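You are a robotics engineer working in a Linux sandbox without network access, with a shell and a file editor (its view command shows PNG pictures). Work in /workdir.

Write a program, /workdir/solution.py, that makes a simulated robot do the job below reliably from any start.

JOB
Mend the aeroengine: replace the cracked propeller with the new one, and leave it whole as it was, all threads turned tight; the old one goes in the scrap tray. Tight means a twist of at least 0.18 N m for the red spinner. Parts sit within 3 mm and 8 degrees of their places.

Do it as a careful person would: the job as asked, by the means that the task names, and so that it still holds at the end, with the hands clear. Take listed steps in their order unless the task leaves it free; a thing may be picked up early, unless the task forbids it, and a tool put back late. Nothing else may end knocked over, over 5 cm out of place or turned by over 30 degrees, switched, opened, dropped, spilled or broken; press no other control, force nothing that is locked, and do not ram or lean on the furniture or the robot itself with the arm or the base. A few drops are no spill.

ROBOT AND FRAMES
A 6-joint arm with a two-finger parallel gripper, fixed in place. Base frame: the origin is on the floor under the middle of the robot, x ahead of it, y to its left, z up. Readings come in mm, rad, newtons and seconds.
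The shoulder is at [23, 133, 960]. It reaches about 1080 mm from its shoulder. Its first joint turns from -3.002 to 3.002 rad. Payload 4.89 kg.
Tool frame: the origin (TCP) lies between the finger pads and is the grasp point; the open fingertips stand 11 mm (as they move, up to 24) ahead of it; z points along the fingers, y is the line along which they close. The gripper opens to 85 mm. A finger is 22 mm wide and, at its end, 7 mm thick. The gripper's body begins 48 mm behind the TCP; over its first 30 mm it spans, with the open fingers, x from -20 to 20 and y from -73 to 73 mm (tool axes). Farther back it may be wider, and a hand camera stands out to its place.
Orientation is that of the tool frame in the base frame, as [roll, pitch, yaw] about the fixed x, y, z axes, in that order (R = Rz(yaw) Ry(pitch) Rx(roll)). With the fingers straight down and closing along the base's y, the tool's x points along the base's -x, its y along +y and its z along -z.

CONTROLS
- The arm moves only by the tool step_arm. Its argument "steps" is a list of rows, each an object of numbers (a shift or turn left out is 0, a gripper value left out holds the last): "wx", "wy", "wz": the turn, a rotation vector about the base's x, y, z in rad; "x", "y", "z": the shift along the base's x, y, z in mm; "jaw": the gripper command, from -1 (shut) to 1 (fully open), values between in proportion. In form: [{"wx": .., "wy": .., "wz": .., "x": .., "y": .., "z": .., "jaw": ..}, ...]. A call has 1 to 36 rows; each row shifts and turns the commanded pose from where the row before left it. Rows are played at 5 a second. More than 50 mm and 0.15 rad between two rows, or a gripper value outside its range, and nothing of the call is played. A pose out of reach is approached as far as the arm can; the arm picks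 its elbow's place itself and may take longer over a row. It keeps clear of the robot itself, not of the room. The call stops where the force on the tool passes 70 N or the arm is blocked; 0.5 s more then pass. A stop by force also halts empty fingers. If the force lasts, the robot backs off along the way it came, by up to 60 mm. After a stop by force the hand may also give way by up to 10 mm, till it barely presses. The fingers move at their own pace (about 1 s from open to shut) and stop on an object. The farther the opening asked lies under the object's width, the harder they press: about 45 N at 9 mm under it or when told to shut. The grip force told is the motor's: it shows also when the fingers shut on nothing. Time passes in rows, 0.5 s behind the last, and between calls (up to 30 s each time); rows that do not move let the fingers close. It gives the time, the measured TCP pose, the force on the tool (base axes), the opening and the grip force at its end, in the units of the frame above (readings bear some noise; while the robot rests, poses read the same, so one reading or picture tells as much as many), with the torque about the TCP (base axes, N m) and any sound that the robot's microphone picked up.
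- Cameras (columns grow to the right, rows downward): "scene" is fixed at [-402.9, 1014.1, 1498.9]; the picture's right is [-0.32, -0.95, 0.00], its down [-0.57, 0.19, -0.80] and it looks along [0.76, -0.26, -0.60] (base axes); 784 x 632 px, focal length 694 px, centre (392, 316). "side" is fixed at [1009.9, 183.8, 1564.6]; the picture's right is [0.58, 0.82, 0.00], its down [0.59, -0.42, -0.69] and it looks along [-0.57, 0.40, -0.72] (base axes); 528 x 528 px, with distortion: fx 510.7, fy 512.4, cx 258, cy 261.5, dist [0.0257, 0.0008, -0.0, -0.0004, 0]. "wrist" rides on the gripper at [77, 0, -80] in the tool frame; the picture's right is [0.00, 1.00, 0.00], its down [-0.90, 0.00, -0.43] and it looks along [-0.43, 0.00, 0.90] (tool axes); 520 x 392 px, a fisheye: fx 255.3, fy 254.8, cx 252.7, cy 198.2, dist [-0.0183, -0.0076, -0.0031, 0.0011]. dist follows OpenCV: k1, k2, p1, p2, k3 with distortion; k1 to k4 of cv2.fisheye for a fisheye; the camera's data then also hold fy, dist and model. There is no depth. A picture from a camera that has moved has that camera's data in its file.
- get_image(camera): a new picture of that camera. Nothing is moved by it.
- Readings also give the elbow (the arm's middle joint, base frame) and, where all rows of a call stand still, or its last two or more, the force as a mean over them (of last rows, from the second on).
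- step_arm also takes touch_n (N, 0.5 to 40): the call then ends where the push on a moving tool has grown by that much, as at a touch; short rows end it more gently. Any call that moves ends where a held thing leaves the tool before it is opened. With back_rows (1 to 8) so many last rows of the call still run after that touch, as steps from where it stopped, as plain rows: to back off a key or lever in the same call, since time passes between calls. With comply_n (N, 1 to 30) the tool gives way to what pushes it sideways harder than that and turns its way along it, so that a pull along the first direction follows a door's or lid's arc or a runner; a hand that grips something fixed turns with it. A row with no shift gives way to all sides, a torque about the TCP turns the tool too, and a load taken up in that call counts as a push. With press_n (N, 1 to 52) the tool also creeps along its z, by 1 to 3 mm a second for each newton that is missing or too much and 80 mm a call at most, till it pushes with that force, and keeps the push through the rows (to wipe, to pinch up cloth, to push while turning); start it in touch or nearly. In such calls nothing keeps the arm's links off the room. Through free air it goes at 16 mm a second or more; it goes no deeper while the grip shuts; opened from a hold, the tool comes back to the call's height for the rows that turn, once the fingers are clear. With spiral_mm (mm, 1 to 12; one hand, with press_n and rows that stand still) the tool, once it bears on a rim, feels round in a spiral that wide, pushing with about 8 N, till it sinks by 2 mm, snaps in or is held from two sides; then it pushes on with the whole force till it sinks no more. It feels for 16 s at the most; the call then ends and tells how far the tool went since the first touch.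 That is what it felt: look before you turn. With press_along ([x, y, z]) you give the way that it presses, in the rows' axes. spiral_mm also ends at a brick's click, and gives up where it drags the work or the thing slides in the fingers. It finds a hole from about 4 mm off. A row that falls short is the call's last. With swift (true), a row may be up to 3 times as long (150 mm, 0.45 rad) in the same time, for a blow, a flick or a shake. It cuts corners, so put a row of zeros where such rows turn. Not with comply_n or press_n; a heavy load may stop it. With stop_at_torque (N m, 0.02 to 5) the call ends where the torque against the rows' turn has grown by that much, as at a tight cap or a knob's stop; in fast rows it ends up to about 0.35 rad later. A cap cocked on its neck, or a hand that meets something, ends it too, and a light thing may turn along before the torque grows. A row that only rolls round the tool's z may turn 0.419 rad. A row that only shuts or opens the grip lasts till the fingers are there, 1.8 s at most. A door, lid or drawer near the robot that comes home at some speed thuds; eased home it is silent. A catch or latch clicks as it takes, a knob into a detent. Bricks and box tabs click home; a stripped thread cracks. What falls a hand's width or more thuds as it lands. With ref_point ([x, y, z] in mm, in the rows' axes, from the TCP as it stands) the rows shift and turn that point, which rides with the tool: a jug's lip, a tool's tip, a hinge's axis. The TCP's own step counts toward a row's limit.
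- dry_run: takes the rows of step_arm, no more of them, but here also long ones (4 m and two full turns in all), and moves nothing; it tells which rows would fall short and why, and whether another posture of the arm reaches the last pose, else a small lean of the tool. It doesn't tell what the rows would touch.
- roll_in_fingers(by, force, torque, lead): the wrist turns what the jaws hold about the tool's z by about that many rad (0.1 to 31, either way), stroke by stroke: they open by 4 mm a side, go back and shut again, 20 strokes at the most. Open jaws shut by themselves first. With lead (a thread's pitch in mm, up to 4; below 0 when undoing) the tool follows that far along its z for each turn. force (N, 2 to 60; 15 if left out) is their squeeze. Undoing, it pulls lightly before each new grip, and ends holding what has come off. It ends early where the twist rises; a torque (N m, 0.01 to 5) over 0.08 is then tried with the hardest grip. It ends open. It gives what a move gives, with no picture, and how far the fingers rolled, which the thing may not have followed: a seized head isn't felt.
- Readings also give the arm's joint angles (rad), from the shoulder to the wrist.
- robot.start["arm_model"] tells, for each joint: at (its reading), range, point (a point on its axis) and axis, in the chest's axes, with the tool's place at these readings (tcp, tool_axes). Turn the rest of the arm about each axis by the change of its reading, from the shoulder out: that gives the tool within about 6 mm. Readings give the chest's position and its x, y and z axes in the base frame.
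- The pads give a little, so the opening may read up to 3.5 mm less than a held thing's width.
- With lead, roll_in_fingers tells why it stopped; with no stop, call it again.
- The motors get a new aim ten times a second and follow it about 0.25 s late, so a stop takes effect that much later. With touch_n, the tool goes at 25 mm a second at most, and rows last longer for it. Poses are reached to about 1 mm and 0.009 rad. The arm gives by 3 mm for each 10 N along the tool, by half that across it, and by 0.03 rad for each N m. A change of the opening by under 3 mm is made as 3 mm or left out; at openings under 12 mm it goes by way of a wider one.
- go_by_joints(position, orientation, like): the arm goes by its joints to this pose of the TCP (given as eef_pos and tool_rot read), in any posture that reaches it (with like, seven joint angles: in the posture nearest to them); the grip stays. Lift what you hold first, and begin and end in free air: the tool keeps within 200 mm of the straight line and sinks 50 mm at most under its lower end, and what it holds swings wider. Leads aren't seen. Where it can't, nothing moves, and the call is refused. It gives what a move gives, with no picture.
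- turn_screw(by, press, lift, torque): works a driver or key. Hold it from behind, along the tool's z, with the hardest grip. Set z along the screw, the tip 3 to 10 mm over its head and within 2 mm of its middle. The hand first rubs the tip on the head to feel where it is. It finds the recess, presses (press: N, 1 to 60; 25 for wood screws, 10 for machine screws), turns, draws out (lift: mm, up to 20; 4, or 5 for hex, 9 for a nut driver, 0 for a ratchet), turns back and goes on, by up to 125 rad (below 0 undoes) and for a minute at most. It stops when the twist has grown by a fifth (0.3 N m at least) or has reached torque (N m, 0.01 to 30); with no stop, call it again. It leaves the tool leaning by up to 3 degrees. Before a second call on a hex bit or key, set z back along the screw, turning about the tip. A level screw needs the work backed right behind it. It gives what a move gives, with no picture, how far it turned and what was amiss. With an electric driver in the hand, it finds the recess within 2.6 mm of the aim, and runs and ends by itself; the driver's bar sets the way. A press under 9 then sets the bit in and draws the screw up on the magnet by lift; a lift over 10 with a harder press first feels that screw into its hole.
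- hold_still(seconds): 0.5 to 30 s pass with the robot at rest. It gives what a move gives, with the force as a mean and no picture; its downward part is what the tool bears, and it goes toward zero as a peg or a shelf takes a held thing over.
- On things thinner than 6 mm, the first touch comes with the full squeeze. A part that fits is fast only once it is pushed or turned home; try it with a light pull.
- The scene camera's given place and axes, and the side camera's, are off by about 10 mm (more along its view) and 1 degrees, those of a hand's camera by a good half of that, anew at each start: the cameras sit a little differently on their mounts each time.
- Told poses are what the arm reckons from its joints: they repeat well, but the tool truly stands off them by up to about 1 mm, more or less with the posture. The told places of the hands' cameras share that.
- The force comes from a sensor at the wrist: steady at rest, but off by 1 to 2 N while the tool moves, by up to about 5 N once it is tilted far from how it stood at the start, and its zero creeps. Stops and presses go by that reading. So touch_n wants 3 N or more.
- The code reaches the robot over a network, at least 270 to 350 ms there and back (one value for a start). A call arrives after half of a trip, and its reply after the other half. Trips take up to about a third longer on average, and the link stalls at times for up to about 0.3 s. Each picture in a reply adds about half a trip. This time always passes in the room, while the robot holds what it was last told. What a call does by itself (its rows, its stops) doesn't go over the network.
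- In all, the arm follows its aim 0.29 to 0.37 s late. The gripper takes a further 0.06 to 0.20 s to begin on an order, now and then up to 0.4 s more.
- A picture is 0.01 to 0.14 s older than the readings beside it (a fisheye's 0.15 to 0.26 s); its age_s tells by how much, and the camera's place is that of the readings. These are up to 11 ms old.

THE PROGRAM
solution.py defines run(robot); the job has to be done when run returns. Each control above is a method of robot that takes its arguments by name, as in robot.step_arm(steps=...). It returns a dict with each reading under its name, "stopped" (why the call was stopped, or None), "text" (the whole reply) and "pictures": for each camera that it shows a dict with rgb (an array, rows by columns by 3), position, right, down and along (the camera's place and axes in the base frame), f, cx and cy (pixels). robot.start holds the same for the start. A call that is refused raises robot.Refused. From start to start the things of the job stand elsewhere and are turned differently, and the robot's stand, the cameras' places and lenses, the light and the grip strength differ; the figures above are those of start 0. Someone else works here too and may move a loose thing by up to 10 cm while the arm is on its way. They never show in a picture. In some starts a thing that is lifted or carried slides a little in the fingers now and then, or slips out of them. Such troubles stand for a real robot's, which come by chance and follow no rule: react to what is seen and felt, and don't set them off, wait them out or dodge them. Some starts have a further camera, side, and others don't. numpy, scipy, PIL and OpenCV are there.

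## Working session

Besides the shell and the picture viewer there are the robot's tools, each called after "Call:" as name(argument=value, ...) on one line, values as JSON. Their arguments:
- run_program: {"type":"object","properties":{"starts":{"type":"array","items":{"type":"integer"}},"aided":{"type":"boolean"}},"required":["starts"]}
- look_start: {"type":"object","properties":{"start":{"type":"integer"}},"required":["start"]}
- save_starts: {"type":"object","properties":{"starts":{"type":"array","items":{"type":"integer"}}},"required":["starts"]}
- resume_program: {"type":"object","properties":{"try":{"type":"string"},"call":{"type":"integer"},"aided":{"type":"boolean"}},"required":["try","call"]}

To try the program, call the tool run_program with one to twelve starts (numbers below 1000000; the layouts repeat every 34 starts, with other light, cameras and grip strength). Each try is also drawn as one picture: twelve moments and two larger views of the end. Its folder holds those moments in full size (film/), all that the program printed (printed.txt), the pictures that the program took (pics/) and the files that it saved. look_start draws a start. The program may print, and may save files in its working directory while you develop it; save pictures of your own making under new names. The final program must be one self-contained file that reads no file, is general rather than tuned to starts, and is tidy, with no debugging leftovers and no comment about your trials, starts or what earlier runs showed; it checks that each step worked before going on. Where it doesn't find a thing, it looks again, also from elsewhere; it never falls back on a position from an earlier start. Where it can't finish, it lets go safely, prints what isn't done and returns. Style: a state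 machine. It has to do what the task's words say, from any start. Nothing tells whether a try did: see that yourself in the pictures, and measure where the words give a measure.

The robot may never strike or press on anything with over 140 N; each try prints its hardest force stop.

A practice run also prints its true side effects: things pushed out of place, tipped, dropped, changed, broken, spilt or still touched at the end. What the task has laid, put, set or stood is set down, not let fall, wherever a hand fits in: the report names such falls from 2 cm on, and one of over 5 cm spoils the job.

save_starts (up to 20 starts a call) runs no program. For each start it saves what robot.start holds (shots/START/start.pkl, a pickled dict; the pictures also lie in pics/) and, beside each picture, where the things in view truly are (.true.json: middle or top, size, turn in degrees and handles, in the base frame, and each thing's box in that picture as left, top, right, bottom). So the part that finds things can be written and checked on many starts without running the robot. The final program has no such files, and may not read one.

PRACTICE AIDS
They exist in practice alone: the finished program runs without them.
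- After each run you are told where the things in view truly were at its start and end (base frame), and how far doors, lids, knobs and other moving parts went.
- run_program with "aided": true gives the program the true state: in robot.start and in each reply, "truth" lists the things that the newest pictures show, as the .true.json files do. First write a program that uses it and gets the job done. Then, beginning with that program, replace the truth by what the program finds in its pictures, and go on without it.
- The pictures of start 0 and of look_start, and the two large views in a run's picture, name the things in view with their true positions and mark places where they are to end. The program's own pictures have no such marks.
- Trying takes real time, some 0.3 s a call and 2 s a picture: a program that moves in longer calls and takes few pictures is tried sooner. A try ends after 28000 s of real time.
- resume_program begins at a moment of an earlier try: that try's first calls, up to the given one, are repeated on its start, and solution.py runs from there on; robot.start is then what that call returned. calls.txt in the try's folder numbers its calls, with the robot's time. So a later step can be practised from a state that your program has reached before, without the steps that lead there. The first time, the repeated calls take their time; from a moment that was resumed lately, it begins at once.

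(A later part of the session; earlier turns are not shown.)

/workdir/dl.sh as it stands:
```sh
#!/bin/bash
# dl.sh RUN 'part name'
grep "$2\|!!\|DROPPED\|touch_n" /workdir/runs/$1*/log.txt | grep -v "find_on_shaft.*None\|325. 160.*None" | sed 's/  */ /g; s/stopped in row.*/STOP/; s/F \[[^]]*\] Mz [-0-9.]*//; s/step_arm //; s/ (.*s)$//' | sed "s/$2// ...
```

```bash
cd /workdir && ls && wc -l src/*.py && cat build.sh && ./dl.sh 040 'cracked propeller' | head -60
```

```text
__pycache__
build.sh
chk.py
crop.py
dev.py
devhook.py
dl.sh
e1.py
e10.py
e11.py
e2.py
e3.py
e4.py
e5.py
e6.py
e7.py
e8.py
e9.py
ed.py
exp.py
final.py
lay.py
lg.sh
lib0.py
mont.py
mounts.pkl
pics
runs
shots
shots.py
showlog.py
solution.py
src
start0
summ.py
t1.py
t10.py
t11.py
t12.py
t13.py
t14.py
t15.py
t16.py
t17.py
t18.py
t19.py
t2.py
t20.py
t21.py
t22.py
t23.py
t24.py
t25.py
t26.py
t27.py
t28.py
t29.py
t3.py
t30.py
t31.py
t32.py
t33.py
t34.py
t35.py
t36.py
t37.py
t38.py
t39.py
t4.py
t40.py
t41.py
t42.py
t43.py
t44.py
t45.py
t46.py
t47.py
t48.py
t49.py
t5.py
t50.py
t51.py
t52.py
t53.py
t54.py
t55.py
t56.py
t57.py
t6.py
t7.py
t8.py
t9.py
v
worlds.py
x1.py
x_a.py
x_reach.py
x_resume.py
  124 src/00_head.py
   40 src/05_hand.py
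   68 src/10_view.py
   95 src/20_fit.py
  118 src/30_models.py
  102 src/40_find.py
  157 src/50_arm.py
  130 src/60_world.py
  196 src/65_sight.py
  283 src/70_plan.py
  370 src/80_job.py
 1683 total
#!/bin/bash
cd /workdir; cat src/*.py > final.py; if [ "$1" = final ]; then cp final.py solution.py; else cat final.py devhook.py $1 > solution.py; fi; python3 -m py_compile solution.py && wc -l solution.py
 310 #7 TRUTH  [491. 651. 802.] -76.0 36
 310 #7 DROPPED 0
 322 #16 find_loose  [325. 160.] -> P[491.8 650.5 802.8][-36.5 0.5 104.7] q0.44 q0.35 q0.35 q0.35 q0.75 q0.41 q0.35 q0.44
 322 #16 grasp  -> None
 322 #16 dragging  -> S(P[513.2 550.7 815.8][ 180. 21. -165.3] o0)
 336 #20 find_loose  -> P[491.1 650.4 803.5][-35.2 -0.4 105.1] q0.33 q0.95 q0.96
 336 #20 dragging  -> S(P[512.8 550.6 815.8][-180. 21. -164.9] o0)
 348 #24 {'touch_n': 5} [512.8 549.6 823.4] gap 0.0 30.0  
 350 #25 {'touch_n': 4.0} [512.9 549.6 813.7] gap 0.0 30.1  STOP
 359 #28 {'touch_n': 7} [484.9 576.2 879.3] gap 0.0 30.1  
 359 #29 TRUTH  [485. 674. 801.] -73.0 27
 359 #29 find_loose  -> P[483.3 673.1 803.6][-28. -4.6 111.7] q0.33 q0.53 q0.53 q0.38 q0.37 q0.43 q0.35 q0.40
 359 #29 grasp  -> S(P[466.2 720.2 819.1][180. -10. -68.3] o35)
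 372 #35 find_loose  -> P[485. 673.7 802.1][-27.4 -0. 107.2] q0.31 q0.85 q0.85
 372 #35 grasp  -> S(P[470.7 724.7 815.7][180. -20. -72.8] o43)
 377 #39 find_loose  -> P[484.9 673.8 802. ][-27.1 0.1 107.2] q0.31 q0.83 q0.84
 377 #39 grasp  -> S(P[470.6 724.9 815.7][180. -20. -72.8] o43)
 386 #43 {'touch_n': 6} [471.6 724.3 815.5] gap 42.9 0.0  
 390 #45 !! grasp the fingers missed the 
 398 #49 {'touch_n': 7} [467. 740.5 861.3] gap 43.5 0.0  
 405 #53 find_loose  -> P[485.1 673.3 801.5][-26.9 -0.6 105.8] q0.50 q0.85 q0.85
 405 #53 grasp  -> S(P[469. 735.5 815. ][180. -10. -74.2] o43)
 413 #57 find_loose  -> P[485.1 673.6 802.3][-27.2 -0. 105.8] q0.37 q0.79 q0.80 q0.80 q0.80 q0.82 q0.36 q0.39
 413 #57 grasp  -> S(P[472.2 724.9 815.7][180. -20. -74.2] o43)
 416 #59 find_loose  -> P[485. 673.6 802. ][-26.8 0.3 105.9] q0.38 q0.83 q0.82
 416 #59 grasp  -> S(P[469.5 733.6 813.4][180. 0. -74.1] o43)
 419 #61 find_loose  -> P[484.9 673.6 801.7][-26.7 -1.2 105.7] q0.36 q0.83 q0.84
 419 #61 grasp  -> S(P[472. 724.8 815.7][180. -20. -74.3] o43)
 428 #65 {'touch_n': 6} [471.5 725.4 815.8] gap 43.5 0.1  
 431 #67 !! grasp the fingers missed the 
 440 #71 {'touch_n': 7} [466.6 741. 861.7] gap 43.5 0.2  
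 447 #75 find_loose  -> P[485.1 673.3 801.6][-27.1 -0.6 105.5] q0.49 q0.84 q0.84
 447 #75 grasp  -> S(P[469.4 735.6 815. ][180. -10. -74.5] o43)
 455 #79 find_loose  -> P[485.2 673.7 802.4][-27.4 0.2 105.5] q0.35 q0.81 q0.82 q0.82 q0.83
 455 #79 grasp  -> S(P[469.5 736. 815. ][180. -10. -74.5] o43)
 462 #82 {'touch_n': 6} [469.6 736. 815.3] gap 43.5 0.1  
 466 #84 !! grasp the fingers missed the 
 475 #88 {'touch_n': 7} [466.9 746.1 869.2] gap 44.7 0.0  
 481 #92 find_loose  -> P[485.1 673. 801.6][-26.8 -0.4 104.4] q0.44 q0.86 q0.86
 481 #92 grasp  -> S(P[470.6 735.7 815. ][180. -10. -75.6] o43)
 489 #96 find_loose  -> P[485.1 673.6 802. ][-26.5 -0.1 104.3] q0.36 q0.82 q0.82
 489 #96 grasp  -> S(P[470.6 736.2 815. ][180. -10. -75.7] o43)
 498 #100 {'touch_n': 6} [470.5 735.5 815.1] gap 44.7 0.1  
 501 #102 !! grasp the fingers missed the 
```

```bash
cd /workdir && cat src/00_head.py src/05_hand.py src/10_view.py src/20_fit.py src/30_models.py
```

```text
"""Replaces the cracked propeller of a model aeroengine.

The hand camera finds the things by colour and fits their outlines; it is calibrated on the spot against the mat
and the engine. A state machine takes spinner, hub plate and cracked propeller off, lays the propeller in the scrap
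tray, and mounts the new propeller, the plate and the spinner. Lengths are in mm, angles in rad.
"""
from dataclasses import dataclass
from functools import lru_cache
from itertools import islice, product

import cv2
import numpy as np
from scipy.ndimage import gaussian_filter, maximum_filter
from scipy.spatial.transform import Rotation


class Trouble(Exception):
    """A step did not work; the job looks again and goes on from what it finds."""


def cheapest(options):
    """The second of each pair (cost, option), in the order of the costs."""
    return [option for _, option in sorted(options, key=lambda pair: pair[0])]


# ---------------------------------------------------------------- geometry

UP = np.array([0.0, 0.0, 1.0])


def unit(v):
    v = np.asarray(v, float)
    return v / np.linalg.norm(v, axis=-1, keepdims=True)


def turn(rotvec):
    return Rotation.from_rotvec(rotvec).as_matrix()


def about_z(angle):
    return turn([0.0, 0.0, angle])


def angle_of(axes):
    return Rotation.from_matrix(axes).as_rotvec()


def tipping(start, end):
    """The shortest turn that takes one direction into another."""
    axis = np.cross(start, end)
    size = np.linalg.norm(axis)
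    return axis / max(size, 1e-9) * np.arctan2(size, start @ end)


def wrap(angle, period=2 * np.pi):
    return (angle + period / 2) % period - period / 2


class Pose:
    def __init__(self, place, axes=None):
        self.place = np.array(place, float)
        self.axes = np.eye(3) if axes is None else np.array(axes, float)

    def __matmul__(self, other):
        return Pose(self.out(other.place), self.axes @ other.axes)

    def inverse(self):
        return Pose(-self.place @ self.axes, self.axes.T)

    def out(self, points):
        return np.asarray(points, float) @ self.axes.T + self.place

    def into(self, points):
        return (np.asarray(points, float) - self.place) @ self.axes

    def nudged(self, change, axes=None):
        """Shifted and turned about its origin, along `axes` (its own if left out)."""
        axes = self.axes if axes is None else axes
        change = np.asarray(change, float)
        return Pose(self.place + axes @ change[:3], turn(axes @ change[3:]) @ self.axes)

    def shifted(self, shift):
        return Pose(self.place + shift, self.axes)

    def at_height(self, z):
        return Pose([*self.place[:2], z], self.axes)

    def backed(self, distance):
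        return self.shifted(-distance * self.axes[:, 2])

    def levelled(self):
        return Pose(self.place, turn(tipping(self.axes[:, 2], UP)) @ self.axes)

    def apart(self, other):
        """The level distance to another pose."""
        return np.linalg.norm((self.place - other.place)[:2])

    @property
    def yaw(self):
        return np.arctan2(self.axes[1, 0], self.axes[0, 0])

    @property
    def tilt(self):
        return np.arccos(min(1.0, abs(self.axes[2, 2])))


def ring(radius, z, count, x=0.0):
    angle = np.arange(count) * 2 * np.pi / count
    return np.stack([x + radius * np.cos(angle), radius * np.sin(angle), np.full(count, float(z))], -1)


def sides(corners):
    return list(zip(corners, np.roll(corners, -1, 0)))


def rectangle(half):
    return sides(np.array([(-1, -1), (1, -1), (1, 1), (-1, 1)]) * half)


def dotted(lines, spacing):
    return np.vstack([np.linspace(start, end, int(np.linalg.norm(end - start) / spacing) + 1, endpoint=False)
                      for start, end in lines])


# ---------------------------------------------------------------- shape of the hand

DOWN = np.diag([1.0, -1.0, -1.0])
FULL_GAP = 85.0
# Balls (x, y, z, radius) round the gripper's body and the camera.
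HAND_BALLS = np.array([(0, 0, -105, 45), (0, 0, -135, 45), (0, 0, -170, 46), (0, 0, -205, 48), (0, 0, -242, 52),
                       (78, 0, -92, 27), (52, 0, -104, 26)], float)


def fingertip(gap):
    """How far the fingertips stand ahead of the TCP at this opening."""
    return 24.0 - 57.2 * (1 - np.sqrt(1 - ((gap / 2 - 6.2) / 57.2) ** 2))


def finger_pieces(gap):
    """Points on the convex pieces of the fingers and the palm, in the tool frame; the two fingertips come first."""
    pad, tip, knuckle = gap / 2, fingertip(gap), 61 + 0.14 * gap
    outlines = [
        (11, [(pad, tip), (pad + 7.5, tip), (pad + 7.5, tip - 38), (pad, tip - 38)]),
        (14, [(pad + 1, tip - 38), (pad + 14, tip - 36), (pad + 31, tip - 50), (pad + 1, tip - 52)]),
        (14, [(pad + 31, tip - 50), (knuckle, -70), (knuckle, -82), (30, -85), (pad + 10, tip - 52)]),
        (20, [(pad, tip - 42), (pad + 12, tip - 42), (20, -80), (6, -80)]),
        (20, [(0, -63), (42, -63), (42, -85), (0, -85)])]
    return [np.array([(x, side * y, z) for x in np.linspace(-half, half, 4)
                      for y, z in dotted(sides(np.array(outline, float)), 8)])
            for half, outline in outlines for side in (-1, 1)]


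@lru_cache(maxsize=None)
def hand_balls(gap):
    points = np.vstack(finger_pieces(gap))
    return np.vstack([np.column_stack([points, np.zeros(len(points))]), HAND_BALLS])


def fingertip_corners(gap):
    """The corners of both fingertips, finger by finger."""
    return np.array([[(x, side * (gap / 2 + y), fingertip(gap)) for x in (-11, 11) for y in (0, 7.5)]
                     for side in (-1, 1)])


# ---------------------------------------------------------------- cameras

class View:
    """A picture with its camera; `mount` corrects the told place (shift and turn), `gains` the colour cast."""

    def __init__(self, picture, mount=np.zeros(6), gains=1.0):
        self.smooth = cv2.GaussianBlur(np.float32(picture["rgb"]) * np.float32(gains), (0, 0), 0.8)
        self.focal = np.array([picture["f"], picture.get("fy", picture["f"])], float)
        self.middle = np.array([picture["cx"], picture["cy"]], float) - 0.5
        self.fisheye = picture.get("model") == "fisheye"
        self.dist = np.zeros(5)
        if picture.get("dist") is not None:
            self.dist[:len(picture["dist"])] = picture["dist"]
        axes = np.array([picture["right"], picture["down"], picture["along"]], float).T
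        self.told = Pose(picture["position"], Rotation.from_matrix(axes).as_matrix())
        self.camera = self.told.nudged(mount)
        self.valid = np.ones(self.smooth.shape[:2], np.uint8)
        if self.fisheye:
            rows, cols = np.indices(self.valid.shape)
            self.valid[np.hypot(cols - self.middle[0], rows - self.middle[1]) > 1.02 * self.focal[0]] = 0

    def hide(self, points):
        """Marks what a convex body covers as not valid."""
        outline = cv2.convexHull(self.project(points).astype(np.float32))
        cv2.fillConvexPoly(self.valid, np.round(outline).astype(np.int32), 0)

    def _stretch(self, angle):
        k, a2 = self.dist, angle * angle
        return 1 + a2 * (k[0] + a2 * (k[1] + a2 * (k[2] + a2 * k[3])))

    def project(self, points):
        c = self.camera.into(points)
        if self.fisheye:
            radius = np.maximum(np.hypot(c[..., 0], c[..., 1]), 1e-9)
            angle = np.arctan2(radius, c[..., 2])
            flat = c[..., :2] * (angle * self._stretch(np.minimum(angle, 1.4)) / radius)[..., None]
        else:
            flat = c[..., :2] / np.maximum(c[..., 2:], 1e-3)
            r2 = np.minimum((flat ** 2).sum(-1, keepdims=True), 1.0)
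            flat = flat * (1 + r2 * (self.dist[0] + r2 * self.dist[1]))
        return flat * self.focal + self.middle

    @staticmethod
    def sample(image, pixels):
        pixels = np.clip(np.asarray(pixels), -1e4, 1e4).astype(np.float32)
        lead = pixels.shape[:-1]
        flat = pixels.reshape(-1, 2)
        padded = np.pad(flat, ((0, 512 - len(flat) % 512), (0, 0))).reshape(-1, 512, 2)
        values = cv2.remap(image, padded, None, cv2.INTER_LINEAR)
        return values.reshape((-1,) + image.shape[2:])[:len(flat)].reshape(lead + image.shape[2:])

    def sees(self, points):
        return self.sample(self.valid, self.project(points)) > 0

    def shows(self, pose):
        """Whether a thing there would be near enough, and well within the picture."""
        offset = self.camera.into(pose.place)
        return np.linalg.norm(offset) < 400 and unit(offset)[2] > 0.7

    def along_ray(self, pose, z):
        """The pose at another height that shows at the same place in the picture."""
        ray = pose.place - self.camera.place
        return pose.shifted(ray * (z - pose.place[2]) / ray[2])

    def colours(self, points):
        return self.sample(self.smooth, self.project(points))


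# ---------------------------------------------------------------- fitting outlines to pictures

ANY, DARKER = np.zeros(3), -np.ones(3) / 2
REDDER, TEALER = np.array([0.7, -1.4, 0.0]), np.array([-1.5, 1.5, 0.0])
OPPONENT = np.array([[0.4, 0.4, 0.4], [1.0, -1.0, 0.0], [0.4, 0.4, -0.8]]).T


def edge(points, along, tint=ANY):
    """Rows of edge points, their direction (inside on the left) and the colour step expected inward."""
    return np.hstack(np.broadcast_arrays(points, along, tint))


def line_edge(start, end, count, tint=ANY):
    start, end = np.array(start, float), np.array(end, float)
    return edge(start + np.outer((np.arange(count) + 0.5) / count, end - start), unit(end - start), tint)


def ring_edge(radius, z, count, x=0.0, tint=ANY):
    return edge(ring(radius, z, count, x), np.cross(UP, ring(1, 0, count)), tint)


def convex_edge(cloud, eye, count, tint):
    """The silhouette of a convex body about the origin."""
    look = unit(-eye)
    first = unit(np.cross(look, [0.3, 0.9, 0.1]))
    side = ring(1, 0, count)[:, :2] @ np.array([first, np.cross(first, look)])
    offset = cloud - eye
    points = cloud[np.argmax((offset @ side.T) / (offset @ look)[:, None], 0)]
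    return edge(points, np.cross(side, look), tint)


class Sighting:
    """A model's edges as one picture shows them, and the colour edges that lie near them."""

    def __init__(self, view, model, pose, reach):
        edges = model(pose.into(view.camera.place))
        self.count = len(edges)
        edges = edges[view.sees(pose.out(edges[:, :3]))]
        self.view, self.points = view, edges[:, :3]
        pixels = view.project(pose.out(self.points))
        along = view.project(pose.out(self.points + 0.1 * edges[:, 3:6])) - pixels
        self.normals = unit(along[:, ::-1] * [-1, 1] + 1e-12)
        steps = np.arange(-np.ceil(2 * reach) - 3, np.ceil(2 * reach) + 4) / 2
        colours = view.sample(view.smooth, pixels[:, None] + steps[:, None] * self.normals[:, None])
        step = colours[:, :-4] - colours[:, 4:]
        tinted = np.einsum("ndc,nc->nd", step, edges[:, 6:])
        strength = np.where(edges[:, 6:].any(1, keepdims=True), tinted, np.linalg.norm(step @ OPPONENT, axis=-1))
        strength = strength / (colours.mean((1, 2))[:, None] + 25)
        left, here, right = strength[:, :-2], strength[:, 1:-1], strength[:, 2:]
        offsets = steps[3:-3] + 0.25 * (right - left) / np.maximum(2 * here - left - right, 1e-9)
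        worth = np.where((here > left) & (here >= right), np.clip(here, 0, None), 0)
        worth = worth / (worth + 0.12)
        best = np.argmax(worth * np.exp(-0.5 * (steps[3:-3] / (0.7 * reach)) ** 2), 1)[:, None]
        self.weights = np.take_along_axis(worth, best, 1)[:, 0]
        self.offsets = np.where(self.weights > 0, np.take_along_axis(offsets, best, 1)[:, 0], 0)
        self.targets = (pixels * self.normals).sum(1) + self.offsets

    def misses(self, pose):
        return (self.view.project(pose.out(self.points)) * self.normals).sum(1) - self.targets


def fit_edges(layout, spread, reaches):
    """Finds the numbers x, each about 0 by `spread`, for which layout(x) = [(view, model, pose)] fits best.

    Returns x and the share of the edges that the pictures confirm.
    """
    spread = np.array(spread, float)
    free = np.flatnonzero(spread)
    x = np.zeros(len(spread))

    def misses(at):
        return np.concatenate([seen.misses(pose) for seen, (_, _, pose) in zip(sightings, layout(at))])

    for reach in reaches:
        sightings = [Sighting(view, model, pose, reach) for view, model, pose in layout(x)]
        trust = np.concatenate([seen.weights for seen in sightings])
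        if len(trust) < 8:
            return x, 0.0
        miss = misses(x)
        slopes = np.stack([(misses(x + 1e-3 * spread * np.eye(len(x))[k]) - miss) / 1e-3 for k in free], 1)
        change = np.zeros(len(free))
        for scale in np.geomspace(reach, max(0.5, reach / 5), 6):
            weighted = slopes.T * trust ** 2 / (1 + ((miss + slopes @ change) / scale) ** 2) ** 2
            change = -np.linalg.solve(weighted @ slopes + np.eye(len(free)), weighted @ miss + x[free] / spread[free])
        x[free] += change * spread[free]
    sightings = [Sighting(view, model, pose, 1.5) for view, model, pose in layout(x)]
    confirmed = np.concatenate([np.minimum(seen.weights / 0.55, 1) * (np.abs(seen.offsets) < 1) for seen in sightings])
    return x, confirmed.sum() / max(len(confirmed), 0.6 * sightings[0].count)


def fit_pose(views, model, guess, spread, axes=None, reaches=(6, 4, 3, 2, 1.5)):
    x, quality = fit_edges(lambda x: [(view, model, guess.nudged(x, axes)) for view in views], spread, reaches)
    return guess.nudged(x, axes), quality


# ---------------------------------------------------------------- shapes of the things

MAT_HALF, MAT_THICK = np.array([275.0, 110.0]), 9.0
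TRAY_HALF, TRAY_HEIGHT, TRAY_FLOOR = np.array([103.0, 45.5]), 24.0, 4.0
LEAFLET_HALF, LEAFLET_DEEP, LEAFLET_TOP = 210.0, 193.0, np.array([140.0, 262.0])
SPINNER_RADIUS, SPINNER_HALF = 15.0, 17.7
PLATE_RADIUS, PLATE_HALF = 17.0, 4.5
BLADE_REACH, BLADE_THICK, HUB_HALF = 84.0, 6.0, np.array([16.0, 13.0, 7.0])
HUB_HOLES = ((4.4, 14, 0), (2.4, 8, -11), (2.4, 8, 11))
# Sections of a blade: distance from the middle, half chord, half thickness, pitch angle.
BLADE = np.array([[20, 8.8, 4.0, 0.67], [30, 10.0, 3.0, 0.55], [42, 12.3, 2.4, 0.43], [55, 12.7, 2.0, 0.35],
                  [68, 11.1, 1.8, 0.27], [76, 8.6, 1.7, 0.25], [82, 4.2, 1.6, 0.22]])
# The engine, from the middle of its foot.
CYLINDER_STEP = 2 * np.pi / 7
FOOT_RADIUS, FLANGE_TOP, SHAFT_TOP = 66.3, 88.0, 122.0
ROCKER_PLACE, ROCKER_HALF = np.array([74.9, 7.0, 65.0]), np.array([3.0, 3.7])


def slab_edge(half, low, high, eye, tint):
    edges = []
    for start, end in rectangle(half):
        along = unit(end - start)
        z = low if (eye[:2] - start) @ [along[1], -along[0]] > 0 else high
        edges.append(line_edge([*start, z], [*end, z], int(np.linalg.norm(end - start) / 15), tint))
    return np.vstack(edges)


def mat_model(eye):
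    return slab_edge(MAT_HALF, -MAT_THICK, 0.0, eye, TEALER)


def tray_model(eye):
    return slab_edge(TRAY_HALF, 1.0, TRAY_HEIGHT - 1.5, eye, ANY)


def leaflet_model(eye):
    """From the front corner next to the mat; x points to the mat, y to the back."""
    return np.vstack([line_edge([0, 0, 0], [0, LEAFLET_DEEP, 0], 16), line_edge([-150, 0, 4], [0, 0, 4], 10),
                      line_edge([0, 0, 4], [0, *(0.7 * LEAFLET_TOP)], 12)])


def rocker_edges():
    """The bright caps at the ends of the seven cylinders."""
    rows = []
    for k, side in product(range(7), (-1, 1)):
        rocker = Pose(np.zeros(3), about_z(k * CYLINDER_STEP)) @ Pose(ROCKER_PLACE * [1, side, 1])
        rows += [line_edge(rocker.out([*start, 0]), rocker.out([*end, 0]), 2, -DARKER)
                 for start, end in rectangle(ROCKER_HALF)[:3]]
    return np.vstack(rows)


ROCKER_EDGES = rocker_edges()


def engine_model(eye):
    foot = ring_edge(FOOT_RADIUS, 2.5, 49, tint=-TEALER)
    return np.vstack([ROCKER_EDGES, foot[foot[:, :2] @ eye[:2] > -1000]])


SPINNER_SKIN = np.vstack([ring(SPINNER_RADIUS, -SPINNER_HALF, 48)] + [
    ring(SPINNER_RADIUS * np.cos(a) ** 1.3, SPINNER_HALF - 23.4 * (1 - np.sin(a)), 48)
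    for a in np.linspace(0, np.pi / 2, 14)])


def spinner_model(eye):
    return convex_edge(SPINNER_SKIN, eye, 40, REDDER)


def plate_model(eye):
    return np.vstack([ring_edge(PLATE_RADIUS, PLATE_HALF, 36), ring_edge(4.3, PLATE_HALF, 14)])


def blade_skin():
    """Rings of points round both blades."""
    reach = np.linspace(BLADE[0, 0], BLADE[-1, 0], 16)
    chord, thick, pitch = (np.interp(reach, BLADE[:, 0], BLADE[:, k])[:, None] for k in (1, 2, 3))
    circle = ring(1, 0, 24)
    across = (chord * circle[:, 0] + 1j * thick * circle[:, 1]) * np.exp(1j * pitch)
    one = np.stack(np.broadcast_arrays(reach[:, None], across.real, across.imag), -1)
    return np.stack([one, one * [-1, -1, 1]])


BLADE_SKIN = blade_skin()


def blades_model(eye):
    side = np.cross([1, 0, 0], -eye)
    edges = []
    for blade in BLADE_SKIN:
        offset = blade - eye
        bearing = (offset @ side) / -(offset[..., 1:] @ eye[1:])
        for pick, way in ((bearing.argmax(1), -1), (bearing.argmin(1), 1)):
            points = blade[np.arange(len(blade)), pick]
            along = unit(np.gradient(points, axis=0))
            edges.append(edge(points, way * along * np.sign(along[:, :1])))
        end = np.sign(blade[0, 0, 0])
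        edges += 3 * [edge([[end * BLADE_REACH, 0, 0]], [0, end, 0])]
    return np.vstack(edges)


def propeller_model(eye):
    if eye[2] < 0:  # it looks the same from below
        return propeller_model(eye * [1, -1, -1]) * [1, -1, -1, 1, -1, -1, 1, 1, 1]
    long, wide, top = HUB_HALF
    near = np.copysign(wide, eye[1])
    edges = [blades_model(eye)]
    if eye[2] > 0.25 * np.linalg.norm(eye):
        edges += [ring_edge(radius, top, count, x, DARKER) for radius, count, x in HUB_HOLES]
        edges += [line_edge([*start, top], [*end, top], 8) for start, end in rectangle(HUB_HALF[:2])]
    else:
        edges += [line_edge([-long, near, top], [long, near, top], 8)]
    if abs(eye[1]) > wide:
        edges += [line_edge([-long, near, -top], [long, near, -top], 8)]
    if abs(eye[1]) > eye[2]:
        edges += [line_edge([x, near, -top], [x, near, top], 4) for x in (-long, long)]
    return np.vstack(edges)
```

```bash
cd /workdir && cat src/40_find.py src/50_arm.py src/60_world.py
```

```text
# ---------------------------------------------------------------- finding things by colour and outline

# Colours: log(red / green), log(blue / green) and log(green), then how far each may be off.
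TEAL, WOOD = (-0.43, -0.08, 4.63, 0.26, 0.32, 9), (0.37, -0.47, 4.5, 0.16, 0.20, 9)
GREY = (0.08, -0.10, 4.5, 0.14, 0.18, 9)
RED, YELLOW = (1.30, -0.25, 4.5, 0.55, 0.50, 9), (0.24, -1.10, 4.9, 0.20, 0.58, 9)
OCHRE, BROWN = (0.31, -0.55, 4.7, 0.16, 0.24, 0.7), (0.41, -0.34, 3.7, 0.17, 0.19, 0.65)


def likeness(rgb, colour):
    logs = np.log(rgb + 4)
    traits = np.concatenate([logs[..., ::2] - logs[..., 1:2], logs[..., 1:2]], -1)
    return 1 / (1 + (((traits - colour[:3]) / colour[3:]) ** 2).sum(-1) ** 2)


def patch(xs, ys, mirrored=False):
    points = np.array(list(product(xs, ys)), float)
    return np.vstack([points, -points]) if mirrored else points


def rings(*radii):
    return np.vstack([ring(radius, 0, 24)[:, :2] for radius in radii])


def spokes(radii, widths, phase):
    return np.vstack([patch(radii, widths) @ about_z((k + phase) * CYLINDER_STEP)[:2, :2].T for k in range(7)])


def blades_pattern(colour, weight):
    reach = np.arange(10, 70, 4)
    return [(patch(reach, (-6, 0, 6), True), colour, weight),
            (patch(reach, (-20, -16, 16, 20), True), colour, -0.6 * weight),
            (patch((74, 78, 82), (-3, 0, 3), True), colour, -0.2 * weight)]


@dataclass(frozen=True, eq=False)
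class Kind:
    """How a thing looks: its edges, and patches of colour (points, colour, weight) at `height` over its origin."""
    name: str
    model: object
    pattern: list
    height: float
    period: float = 0.0
    step: float = 2.0


MAT_FACE = patch(np.arange(-265, 266, 10), np.arange(-100, 101, 10))
MAT = Kind("mat", mat_model, [(MAT_FACE, TEAL, 1), (MAT_FACE, WOOD, -1),
                              (dotted(rectangle(MAT_HALF + 15), 10), TEAL, -1)], 0, np.pi, 10)
TRAY = Kind("scrap tray", tray_model, [(patch(np.arange(-95, 96, 10), np.arange(-38, 39, 9.5)), GREY, 1),
                                       (dotted(rectangle(TRAY_HALF + 14), 10), GREY, -1)], TRAY_HEIGHT / 2, np.pi, 4)
LEAFLET = Kind("leaflet", leaflet_model, [
    (patch((-25, -15, -5), np.arange(5, 190, 8)), GREY, 1), (patch((5, 12), np.arange(-10, 200, 8)), GREY, -0.7),
    (patch(np.arange(-60, 0, 8), (-14, -6)), GREY, -0.3)], 0, 2 * np.pi, 3)
ENGINE = Kind("engine", engine_model, [(spokes((40, 50, 60, 70), (-6, 0, 6), 0), GREY, 1),
                                       (spokes((60, 70, 80), (-6, 0, 6), 0.5), GREY, -1)], 60, CYLINDER_STEP)
SPINNER = Kind("spinner", spinner_model, [(rings(4, 8, 12), RED, 1), (rings(26), RED, -1)], 0)
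PLATE = Kind("hub plate", plate_model, [(rings(8, 11, 14), GREY, 1), (rings(23), GREY, -1)], PLATE_HALF)
OLD = Kind("cracked propeller", propeller_model, blades_pattern(BROWN, 1), 1, np.pi)
NEW = Kind("new propeller", propeller_model, blades_pattern(OCHRE, 0.45) + [
    (patch((73, 76, 79), (-2, 0, 2), True), YELLOW, 0.55), (patch((72, 78), (-18, 18), True), YELLOW, -0.35)], 1, np.pi)


def colour_match(views, kind, pose):
    """How well the pictures show the thing's colours there, from 0 to 1."""
    total = 0.0
    for points, colour, weight in kind.pattern:
        points = pose.out(np.column_stack([points, np.full(len(points), kind.height)]))
        values = np.concatenate([likeness(view.colours(points[view.sees(points)]), colour) for view in views])
        total += weight * values.sum() / max(len(values), len(points) / 2)
    return total * (2 - np.cos(pose.tilt) if kind.period else 1)  # a propeller on edge shows little of itself


def candidates(views, kind, middle, half, count, yaws=None):
    """The level poses within `half` of the pose `middle`, along its axes, whose colours match best."""
    size = max(np.abs(points).max() for points, _, _ in kind.pattern)
    xs, ys = (np.arange(-reach - size, reach + size, kind.step) for reach in half)
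    cells = np.stack([*np.meshgrid(xs, ys), np.zeros((len(ys), len(xs)))], -1)
    points = middle.out(cells) + kind.height * UP
    above = [(view.colours(points), view.sees(points)) for view in views]
    seen = np.maximum(sum(valid for _, valid in above), 1)
    maps = {colour: (sum(likeness(rgb, colour) * valid for rgb, valid in above) / seen).astype(np.float32)
            for _, colour, _ in kind.pattern}
    if yaws is None:
        yaws = np.arange(0, kind.period or 1e-3, min(0.06, 2 * kind.step / size))
    centre = int(1.2 * size / kind.step) + 2
    scores = np.zeros((len(yaws),) + seen.shape, np.float32)
    for (k, yaw), colour in product(enumerate(yaws), maps):
        kernel = np.zeros((2 * centre + 1, 2 * centre + 1), np.float32)
        for spots, _, weight in (part for part in kind.pattern if part[1] == colour):
            cols, rows = np.round(about_z(yaw)[:2, :2] @ spots.T / kind.step).astype(int) + centre
            np.add.at(kernel, (rows, cols), weight / len(spots))
        scores[k] += cv2.filter2D(maps[colour], -1, kernel, borderType=cv2.BORDER_CONSTANT)
    best = np.where((np.abs(cells[..., :2]) <= half).all(-1), scores.max(0), 0)
    found = []
    while len(found) < count and best.max() > 0.15:
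        cell = np.unravel_index(best.argmax(), best.shape)
        found.append(middle @ Pose(cells[cell], about_z(yaws[scores[(slice(None), *cell)].argmax()])))
        best[np.linalg.norm(cells - cells[cell], axis=-1) < 20] = 0
    return found


# ---------------------------------------------------------------- the arm

UPPER_ARM, FOREARM, WRIST_SIDE, WRIST_BEND, WRIST_TO_TCP = 425.0, 392.0, 134.0, 100.0, 242.0
ROLL_LIMIT, SPARE_REACH = 2.85, 3.0


class Arm:
    def __init__(self, robot):
        self.robot = robot
        start = robot.start
        self.shoulder = np.add(start["chest position"], start["arm_model"]["point"][0])
        self.held = 0.0  # the width of what the fingers hold
        self.read(start)
        self.camera_on_tool = self.tool.inverse() @ View(start["pictures"]["wrist"]).told
        self.mount, self.gains = np.zeros(6), np.ones(3)

    def read(self, reply):
        self.tool = Pose(reply["eef_pos"], Rotation.from_euler("xyz", reply["tool_rot"]).as_matrix())
        self.gap = float(np.clip(reply["finger_gap"], 0, FULL_GAP))
        self.squeeze, self.moment = reply["gripper_force"], np.array(reply["moment"])
        stopped = reply["stopped"] or ""
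        if self.held and (self.gap < 0.3 * self.held or "held thing left" in stopped):
            self.held = 0.0
            raise Trouble("the part slipped out of the fingers")
        return stopped

    def look(self):
        view = View(self.robot.get_image(camera="wrist")["pictures"]["wrist"], self.mount, self.gains)
        self.tool = view.told @ self.camera_on_tool.inverse()
        for piece in finger_pieces(self.gap):
            view.hide(self.tool.out(piece))
        return view

    def swing(self, place):
        """The first joint's angle that puts the wrist there."""
        x, y = (place - self.shoulder)[:2]
        return np.arctan2(y, x) - np.arcsin(WRIST_SIDE / max(np.hypot(x, y), WRIST_SIDE))

    def inward(self, pose):
        """The level direction from there to the shoulder."""
        return unit((self.shoulder - pose.place) * [1, 1, 0])

    def posture(self, tool):
        """Reach to spare, the last joint's angle, and balls round wrist and forearm."""
        along = tool.axes[:, 2]
        wrist = tool.place - WRIST_TO_TCP * along
        left = about_z(self.swing(wrist))[:, 1]
        outward = unit(np.cross(along, left))
        bend = wrist - WRIST_BEND * outward
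        end = bend - WRIST_SIDE * left
        span = np.linalg.norm(end - self.shoulder)
        back = (self.shoulder - end) / span
        rise = np.arccos(np.clip((span ** 2 + FOREARM ** 2 - UPPER_ARM ** 2) / (2 * span * FOREARM), -1, 1))
        elbow = end + FOREARM * (turn(rise * left) @ back)
        centres = np.vstack([np.linspace(wrist, bend, 3), np.linspace(bend, end, 4), np.linspace(end, elbow, 10)])
        roll = np.arctan2(np.cross(-outward, tool.axes[:, 0]) @ -along, -outward @ tool.axes[:, 0])
        return UPPER_ARM + FOREARM - span, roll, np.column_stack([centres, np.full(len(centres), 48.0)])

    def upright(self, place, roll=0.0):
        """The tool straight down, with the camera toward the robot and then turned by `roll`."""
        place = np.array(place, float)
        return Pose(place, about_z(self.swing(place) + np.pi + roll) @ DOWN)

    def behind(self, tool, distance):
        """The pose backed along the fingers by this distance, or as far as the arm reaches."""
        while distance > 2 and self.posture(tool.backed(distance))[0] < SPARE_REACH + 1:
            distance -= 2
        return tool.backed(distance)

    def way(self, start, goal, step, turn_step):
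        """Poses on the line to the goal, turning the way round that the last joint allows."""
        leans = [tipping(-UP, pose.axes[:, 2]) for pose in (start, goal)]
        yaws = [Pose(pose.place, turn(-lean) @ pose.axes).yaw for pose, lean in zip((start, goal), leans)]
        expected = self.posture(goal)[1] - self.posture(start)[1] + wrap(self.swing(goal.place) - self.swing(start.place))
        spin = expected + wrap(yaws[1] - yaws[0] - expected)
        count = int(max(np.linalg.norm(goal.place - start.place) / step,
                        (abs(spin) + np.linalg.norm(leans[1] - leans[0])) / turn_step)) + 1
        return [Pose(start.place + t * (goal.place - start.place),
                     turn(leans[0] + t * (leans[1] - leans[0])) @ about_z(yaws[0] + t * spin) @ DOWN)
                for t in np.arange(1, count + 1) / count]

    def move(self, goal, step=30.0, **guards):
        """Goes straight to the goal; returns why it stopped short, if it did."""
        poses = [self.tool] + self.way(self.tool, goal, step, min(0.14, step / 100))
        rows = [dict(zip(("x", "y", "z", "wx", "wy", "wz"),
                         map(float, [*(after.place - before.place), *angle_of(after.axes @ before.axes.T)])))
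                for before, after in zip(poses, poses[1:])] + [{"x": 0.0}]
        for first in range(0, len(rows), 36):
            stopped = self.read(self.robot.step_arm(steps=rows[first:first + 36], **guards))
            if stopped:
                return stopped
        return ""

    def go(self, goal, step=30.0, **guards):
        stopped = self.move(goal, step, **guards)
        if stopped:
            raise Trouble(f"a move was cut short ({stopped})")

    def settle(self, goal):
        """Goes the last bit, and once more if the arm stands off."""
        for _ in range(3):
            if np.linalg.norm(goal.place - self.tool.place) < 0.4 and \
                    np.linalg.norm(angle_of(goal.axes @ self.tool.axes.T)) < 0.006:
                return
            self.go(goal, 8)

    def feel(self, distance, force=4.0):
        """Goes down until it touches; tells whether it did."""
        return bool(self.move(self.tool.shifted(-distance * UP), 2.0, touch_n=force))

    def stay(self, rows=3, **guards):
        return self.read(self.robot.step_arm(steps=[{"x": 0.0}] * rows, **guards))

    def draw_back(self, distance):
        """Backs off along the fingers, giving way where something binds."""
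        goal = self.behind(self.tool, distance)
        for _ in range(4):
            left = (self.tool.place - goal.place) @ goal.axes[:, 2]
            if not self.move(self.tool.backed(left), 5.0, touch_n=7):
                return
            self.stay(comply_n=2)
        raise Trouble("the hand is caught")

    def set_gap(self, gap):
        self.held = 0.0
        self.read(self.robot.step_arm(steps=[{"jaw": float(2 * min(gap / FULL_GAP, 1) - 1)}]))
        self.stay(1)

    def close(self, width):
        """Shuts the fingers; tells whether they hold something about this wide."""
        self.set_gap(0)
        if self.squeeze > 5 and abs(self.gap - width) < 4.5:
            self.held = width
        return self.held > 0

    def roll(self, direction, squeeze, torque):
        """Turns what the jaws hold along its thread until the robot tells of an end."""
        self.held = 0.0
        for _ in range(3):
            stopped = self.read(self.robot.roll_in_fingers(
                by=31 * direction, force=squeeze, torque=torque, lead=THREAD_PITCH * direction))
            if stopped:
                return stopped
        return "it turns without end"

    def twist(self, width, aim):
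        """Grips hard and turns the tightening way, bit by bit; returns the twist that was borne at two rests."""
        self.stay(5)
        unloaded, twists = self.moment[2], [0.0, 0.0]
        for _ in range(36 if self.close(width) else 0):
            stroke = 0.01 if self.moment[2] - unloaded > aim else 0.05
            if twists[0] > aim or self.read(self.robot.step_arm(steps=[{"wz": -stroke}])):
                break
            twists = sorted(twists + [self.moment[2] - unloaded])[1:]
        return twists[0]


# ---------------------------------------------------------------- what stands where

THREAD_PITCH, THREAD_LENGTH = 1.25, 5.5
WORK_AREA = MAT_HALF + 50


@dataclass(frozen=True, eq=False)
class Part:
    """A part of the stack: its looks, and the height of its middle on the engine."""
    kind: Kind
    half: np.ndarray  # half sizes where it is gripped
    core: np.ndarray  # close points where it is gripped
    skin: np.ndarray  # sparse points all over it
    seat: float

    @property
    def round(self):
        return not self.kind.period

    @property
    def turns(self):
        """The turns about its axis that leave it the same, the smallest first."""
        return sorted(np.radians(np.arange(-180, 180, 18 if self.round else 180)), key=abs)


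PROPELLER_CORE = np.vstack([BLADE_SKIN.reshape(-1, 3)] + [
    (x, y, z) for x in np.linspace(-16, 16, 17) for y, z in dotted(rectangle(HUB_HALF[1:]), 1)])
PLATE_CORE = np.vstack([ring(PLATE_RADIUS, z, 48) for z in np.linspace(-PLATE_HALF, PLATE_HALF, 10)])
SPINNER_CORE = np.vstack([ring(SPINNER_RADIUS, z, 48) for z in np.arange(12) - SPINNER_HALF] + [SPINNER_SKIN])
PROPELLER_SKIN = np.vstack([BLADE_SKIN[:, ::3, ::6].reshape(-1, 3), list(product((-1, 1), repeat=3)) * HUB_HALF])
OLD_PROPELLER, NEW_PROPELLER = (
    Part(kind, HUB_HALF, PROPELLER_CORE, PROPELLER_SKIN, FLANGE_TOP + HUB_HALF[2]) for kind in (OLD, NEW))
HUB_PLATE = Part(PLATE, np.array([PLATE_RADIUS, PLATE_RADIUS, PLATE_HALF]), PLATE_CORE,
                 PLATE_CORE.reshape(-1, 48, 3)[::9, ::4].reshape(-1, 3), NEW_PROPELLER.seat + HUB_HALF[2] + PLATE_HALF)
RED_SPINNER = Part(SPINNER, np.array([SPINNER_RADIUS, SPINNER_RADIUS, SPINNER_HALF]), SPINNER_CORE,
                   SPINNER_SKIN.reshape(-1, 48, 3)[::2, ::4].reshape(-1, 3), HUB_PLATE.seat + PLATE_HALF + SPINNER_HALF)
MENDED = [NEW_PROPELLER, HUB_PLATE, RED_SPINNER]
PARTS = MENDED + [OLD_PROPELLER]


def outside(excess):
    return np.linalg.norm(np.maximum(excess, 0), axis=-1) + np.minimum(excess.max(-1), 0)


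def box(pose, middle, half):
    return lambda points: outside(np.abs(pose.into(points) - middle) - half)


def post(pose, radius, low, high):
    def distance(points):
        x, y, z = pose.into(points).T
        return outside(np.stack([np.hypot(x, y) - radius, np.maximum(z - high, low - z)], -1))
    return distance


class World:
    """The poses of the things as last seen, and the parts that sit on the engine."""

    def __init__(self):
        self.mat = self.tray = self.leaflet = self.engine = None
        self.pin_angle = 0.0
        self.stack = {OLD_PROPELLER: 0.0, HUB_PLATE: 0.0, RED_SPINNER: 0.0}  # and how far each is above its seat
        self.loose = {}

    @property
    def level(self):
        return self.mat.place[2]

    def seat(self, part):
        return self.engine @ Pose(part.seat * UP, about_z(self.pin_angle))

    def pose_of(self, part):
        return self.seat(part).shifted(self.stack[part] * UP) if part in self.stack else self.loose.get(part)

    def forget(self, part):
        self.stack.pop(part, None)
        self.loose.pop(part, None)

    @property
    def wanted(self):
        """The part that goes on the shaft next, once the cracked propeller is off."""
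        return None if OLD_PROPELLER in self.stack else next((part for part in MENDED if part not in self.stack), None)

    def in_tray(self, part):
        pose = self.loose.get(part)
        return pose is not None and (np.abs(self.tray.into(pose.out(part.skin))[:, :2]) < TRAY_HALF).all()

    def floor(self, points, border=0.0):
        """The height of the bench, the mat or the tray's floor under each point."""
        on_mat, in_tray = ((np.abs(pose.into(points)[..., :2]) < half).all(-1)
                           for pose, half in ((self.mat, MAT_HALF + border), (self.tray, TRAY_HALF)))
        return self.level + np.where(in_tray, TRAY_FLOOR, np.where(on_mat, 0, -MAT_THICK))

    def leaflet_solids(self):
        """Its slanting sheet and the stand behind it."""
        if self.leaflet is None:
            return []
        slope, half = np.arctan2(*LEAFLET_TOP), np.linalg.norm(LEAFLET_TOP) / 2
        sheet = self.leaflet.nudged([-LEAFLET_HALF, 0, 0, -slope, 0, 0])
        return [box(sheet, (0, 2, half), (LEAFLET_HALF + 6, 9, half + 6)),
                box(self.leaflet, (-LEAFLET_HALF, 0.75 * LEAFLET_DEEP, 0), (LEAFLET_HALF - 70, 50, 170))]

    def obstacles(self, but=None):
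        """Distance functions of everything that the hand has to keep off."""
        engine = self.engine
        solids = [post(engine, FOOT_RADIUS, 0, 16), post(engine, 35, 0, 76), post(engine, 18, 0, FLANGE_TOP),
                  post(engine, 4, 0, SHAFT_TOP)]
        solids += [box(engine.nudged([0, 0, 0, 0, 0, k * CYLINDER_STEP]), (54, 0, 50), (25, 14, 19)) for k in range(7)]
        if self.tray:
            solids += [box(self.tray, (*(0.97 * (start + end) / 2), 0), (*(np.abs(end - start) / 2 + 2), TRAY_HEIGHT))
                       for start, end in rectangle(TRAY_HALF)]
        solids += self.leaflet_solids()
        for part in (part for part in PARTS if part is not but and self.pose_of(part)):
            pose, (_, wide, high) = self.pose_of(part), part.half
            solids.append(post(pose, wide, -high, high) if part.round else box(pose, 0, (BLADE_REACH, wide, high)))
        return solids

    def resting(self, part, pose):
        """The pose level on whatever lies under it."""
        return pose.levelled().at_height(self.floor(pose.place) + part.half[2])

    def propped(self, pose):
        """Whether a loose part there is borne by more than the floor."""
        return pose.place[2] > self.level + TRAY_HEIGHT

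    def mat_margin(self, points):
        """How far within the mat's edge the points lie."""
        return -(np.abs(self.mat.into(points)[..., :2]) - MAT_HALF).max(-1)
```

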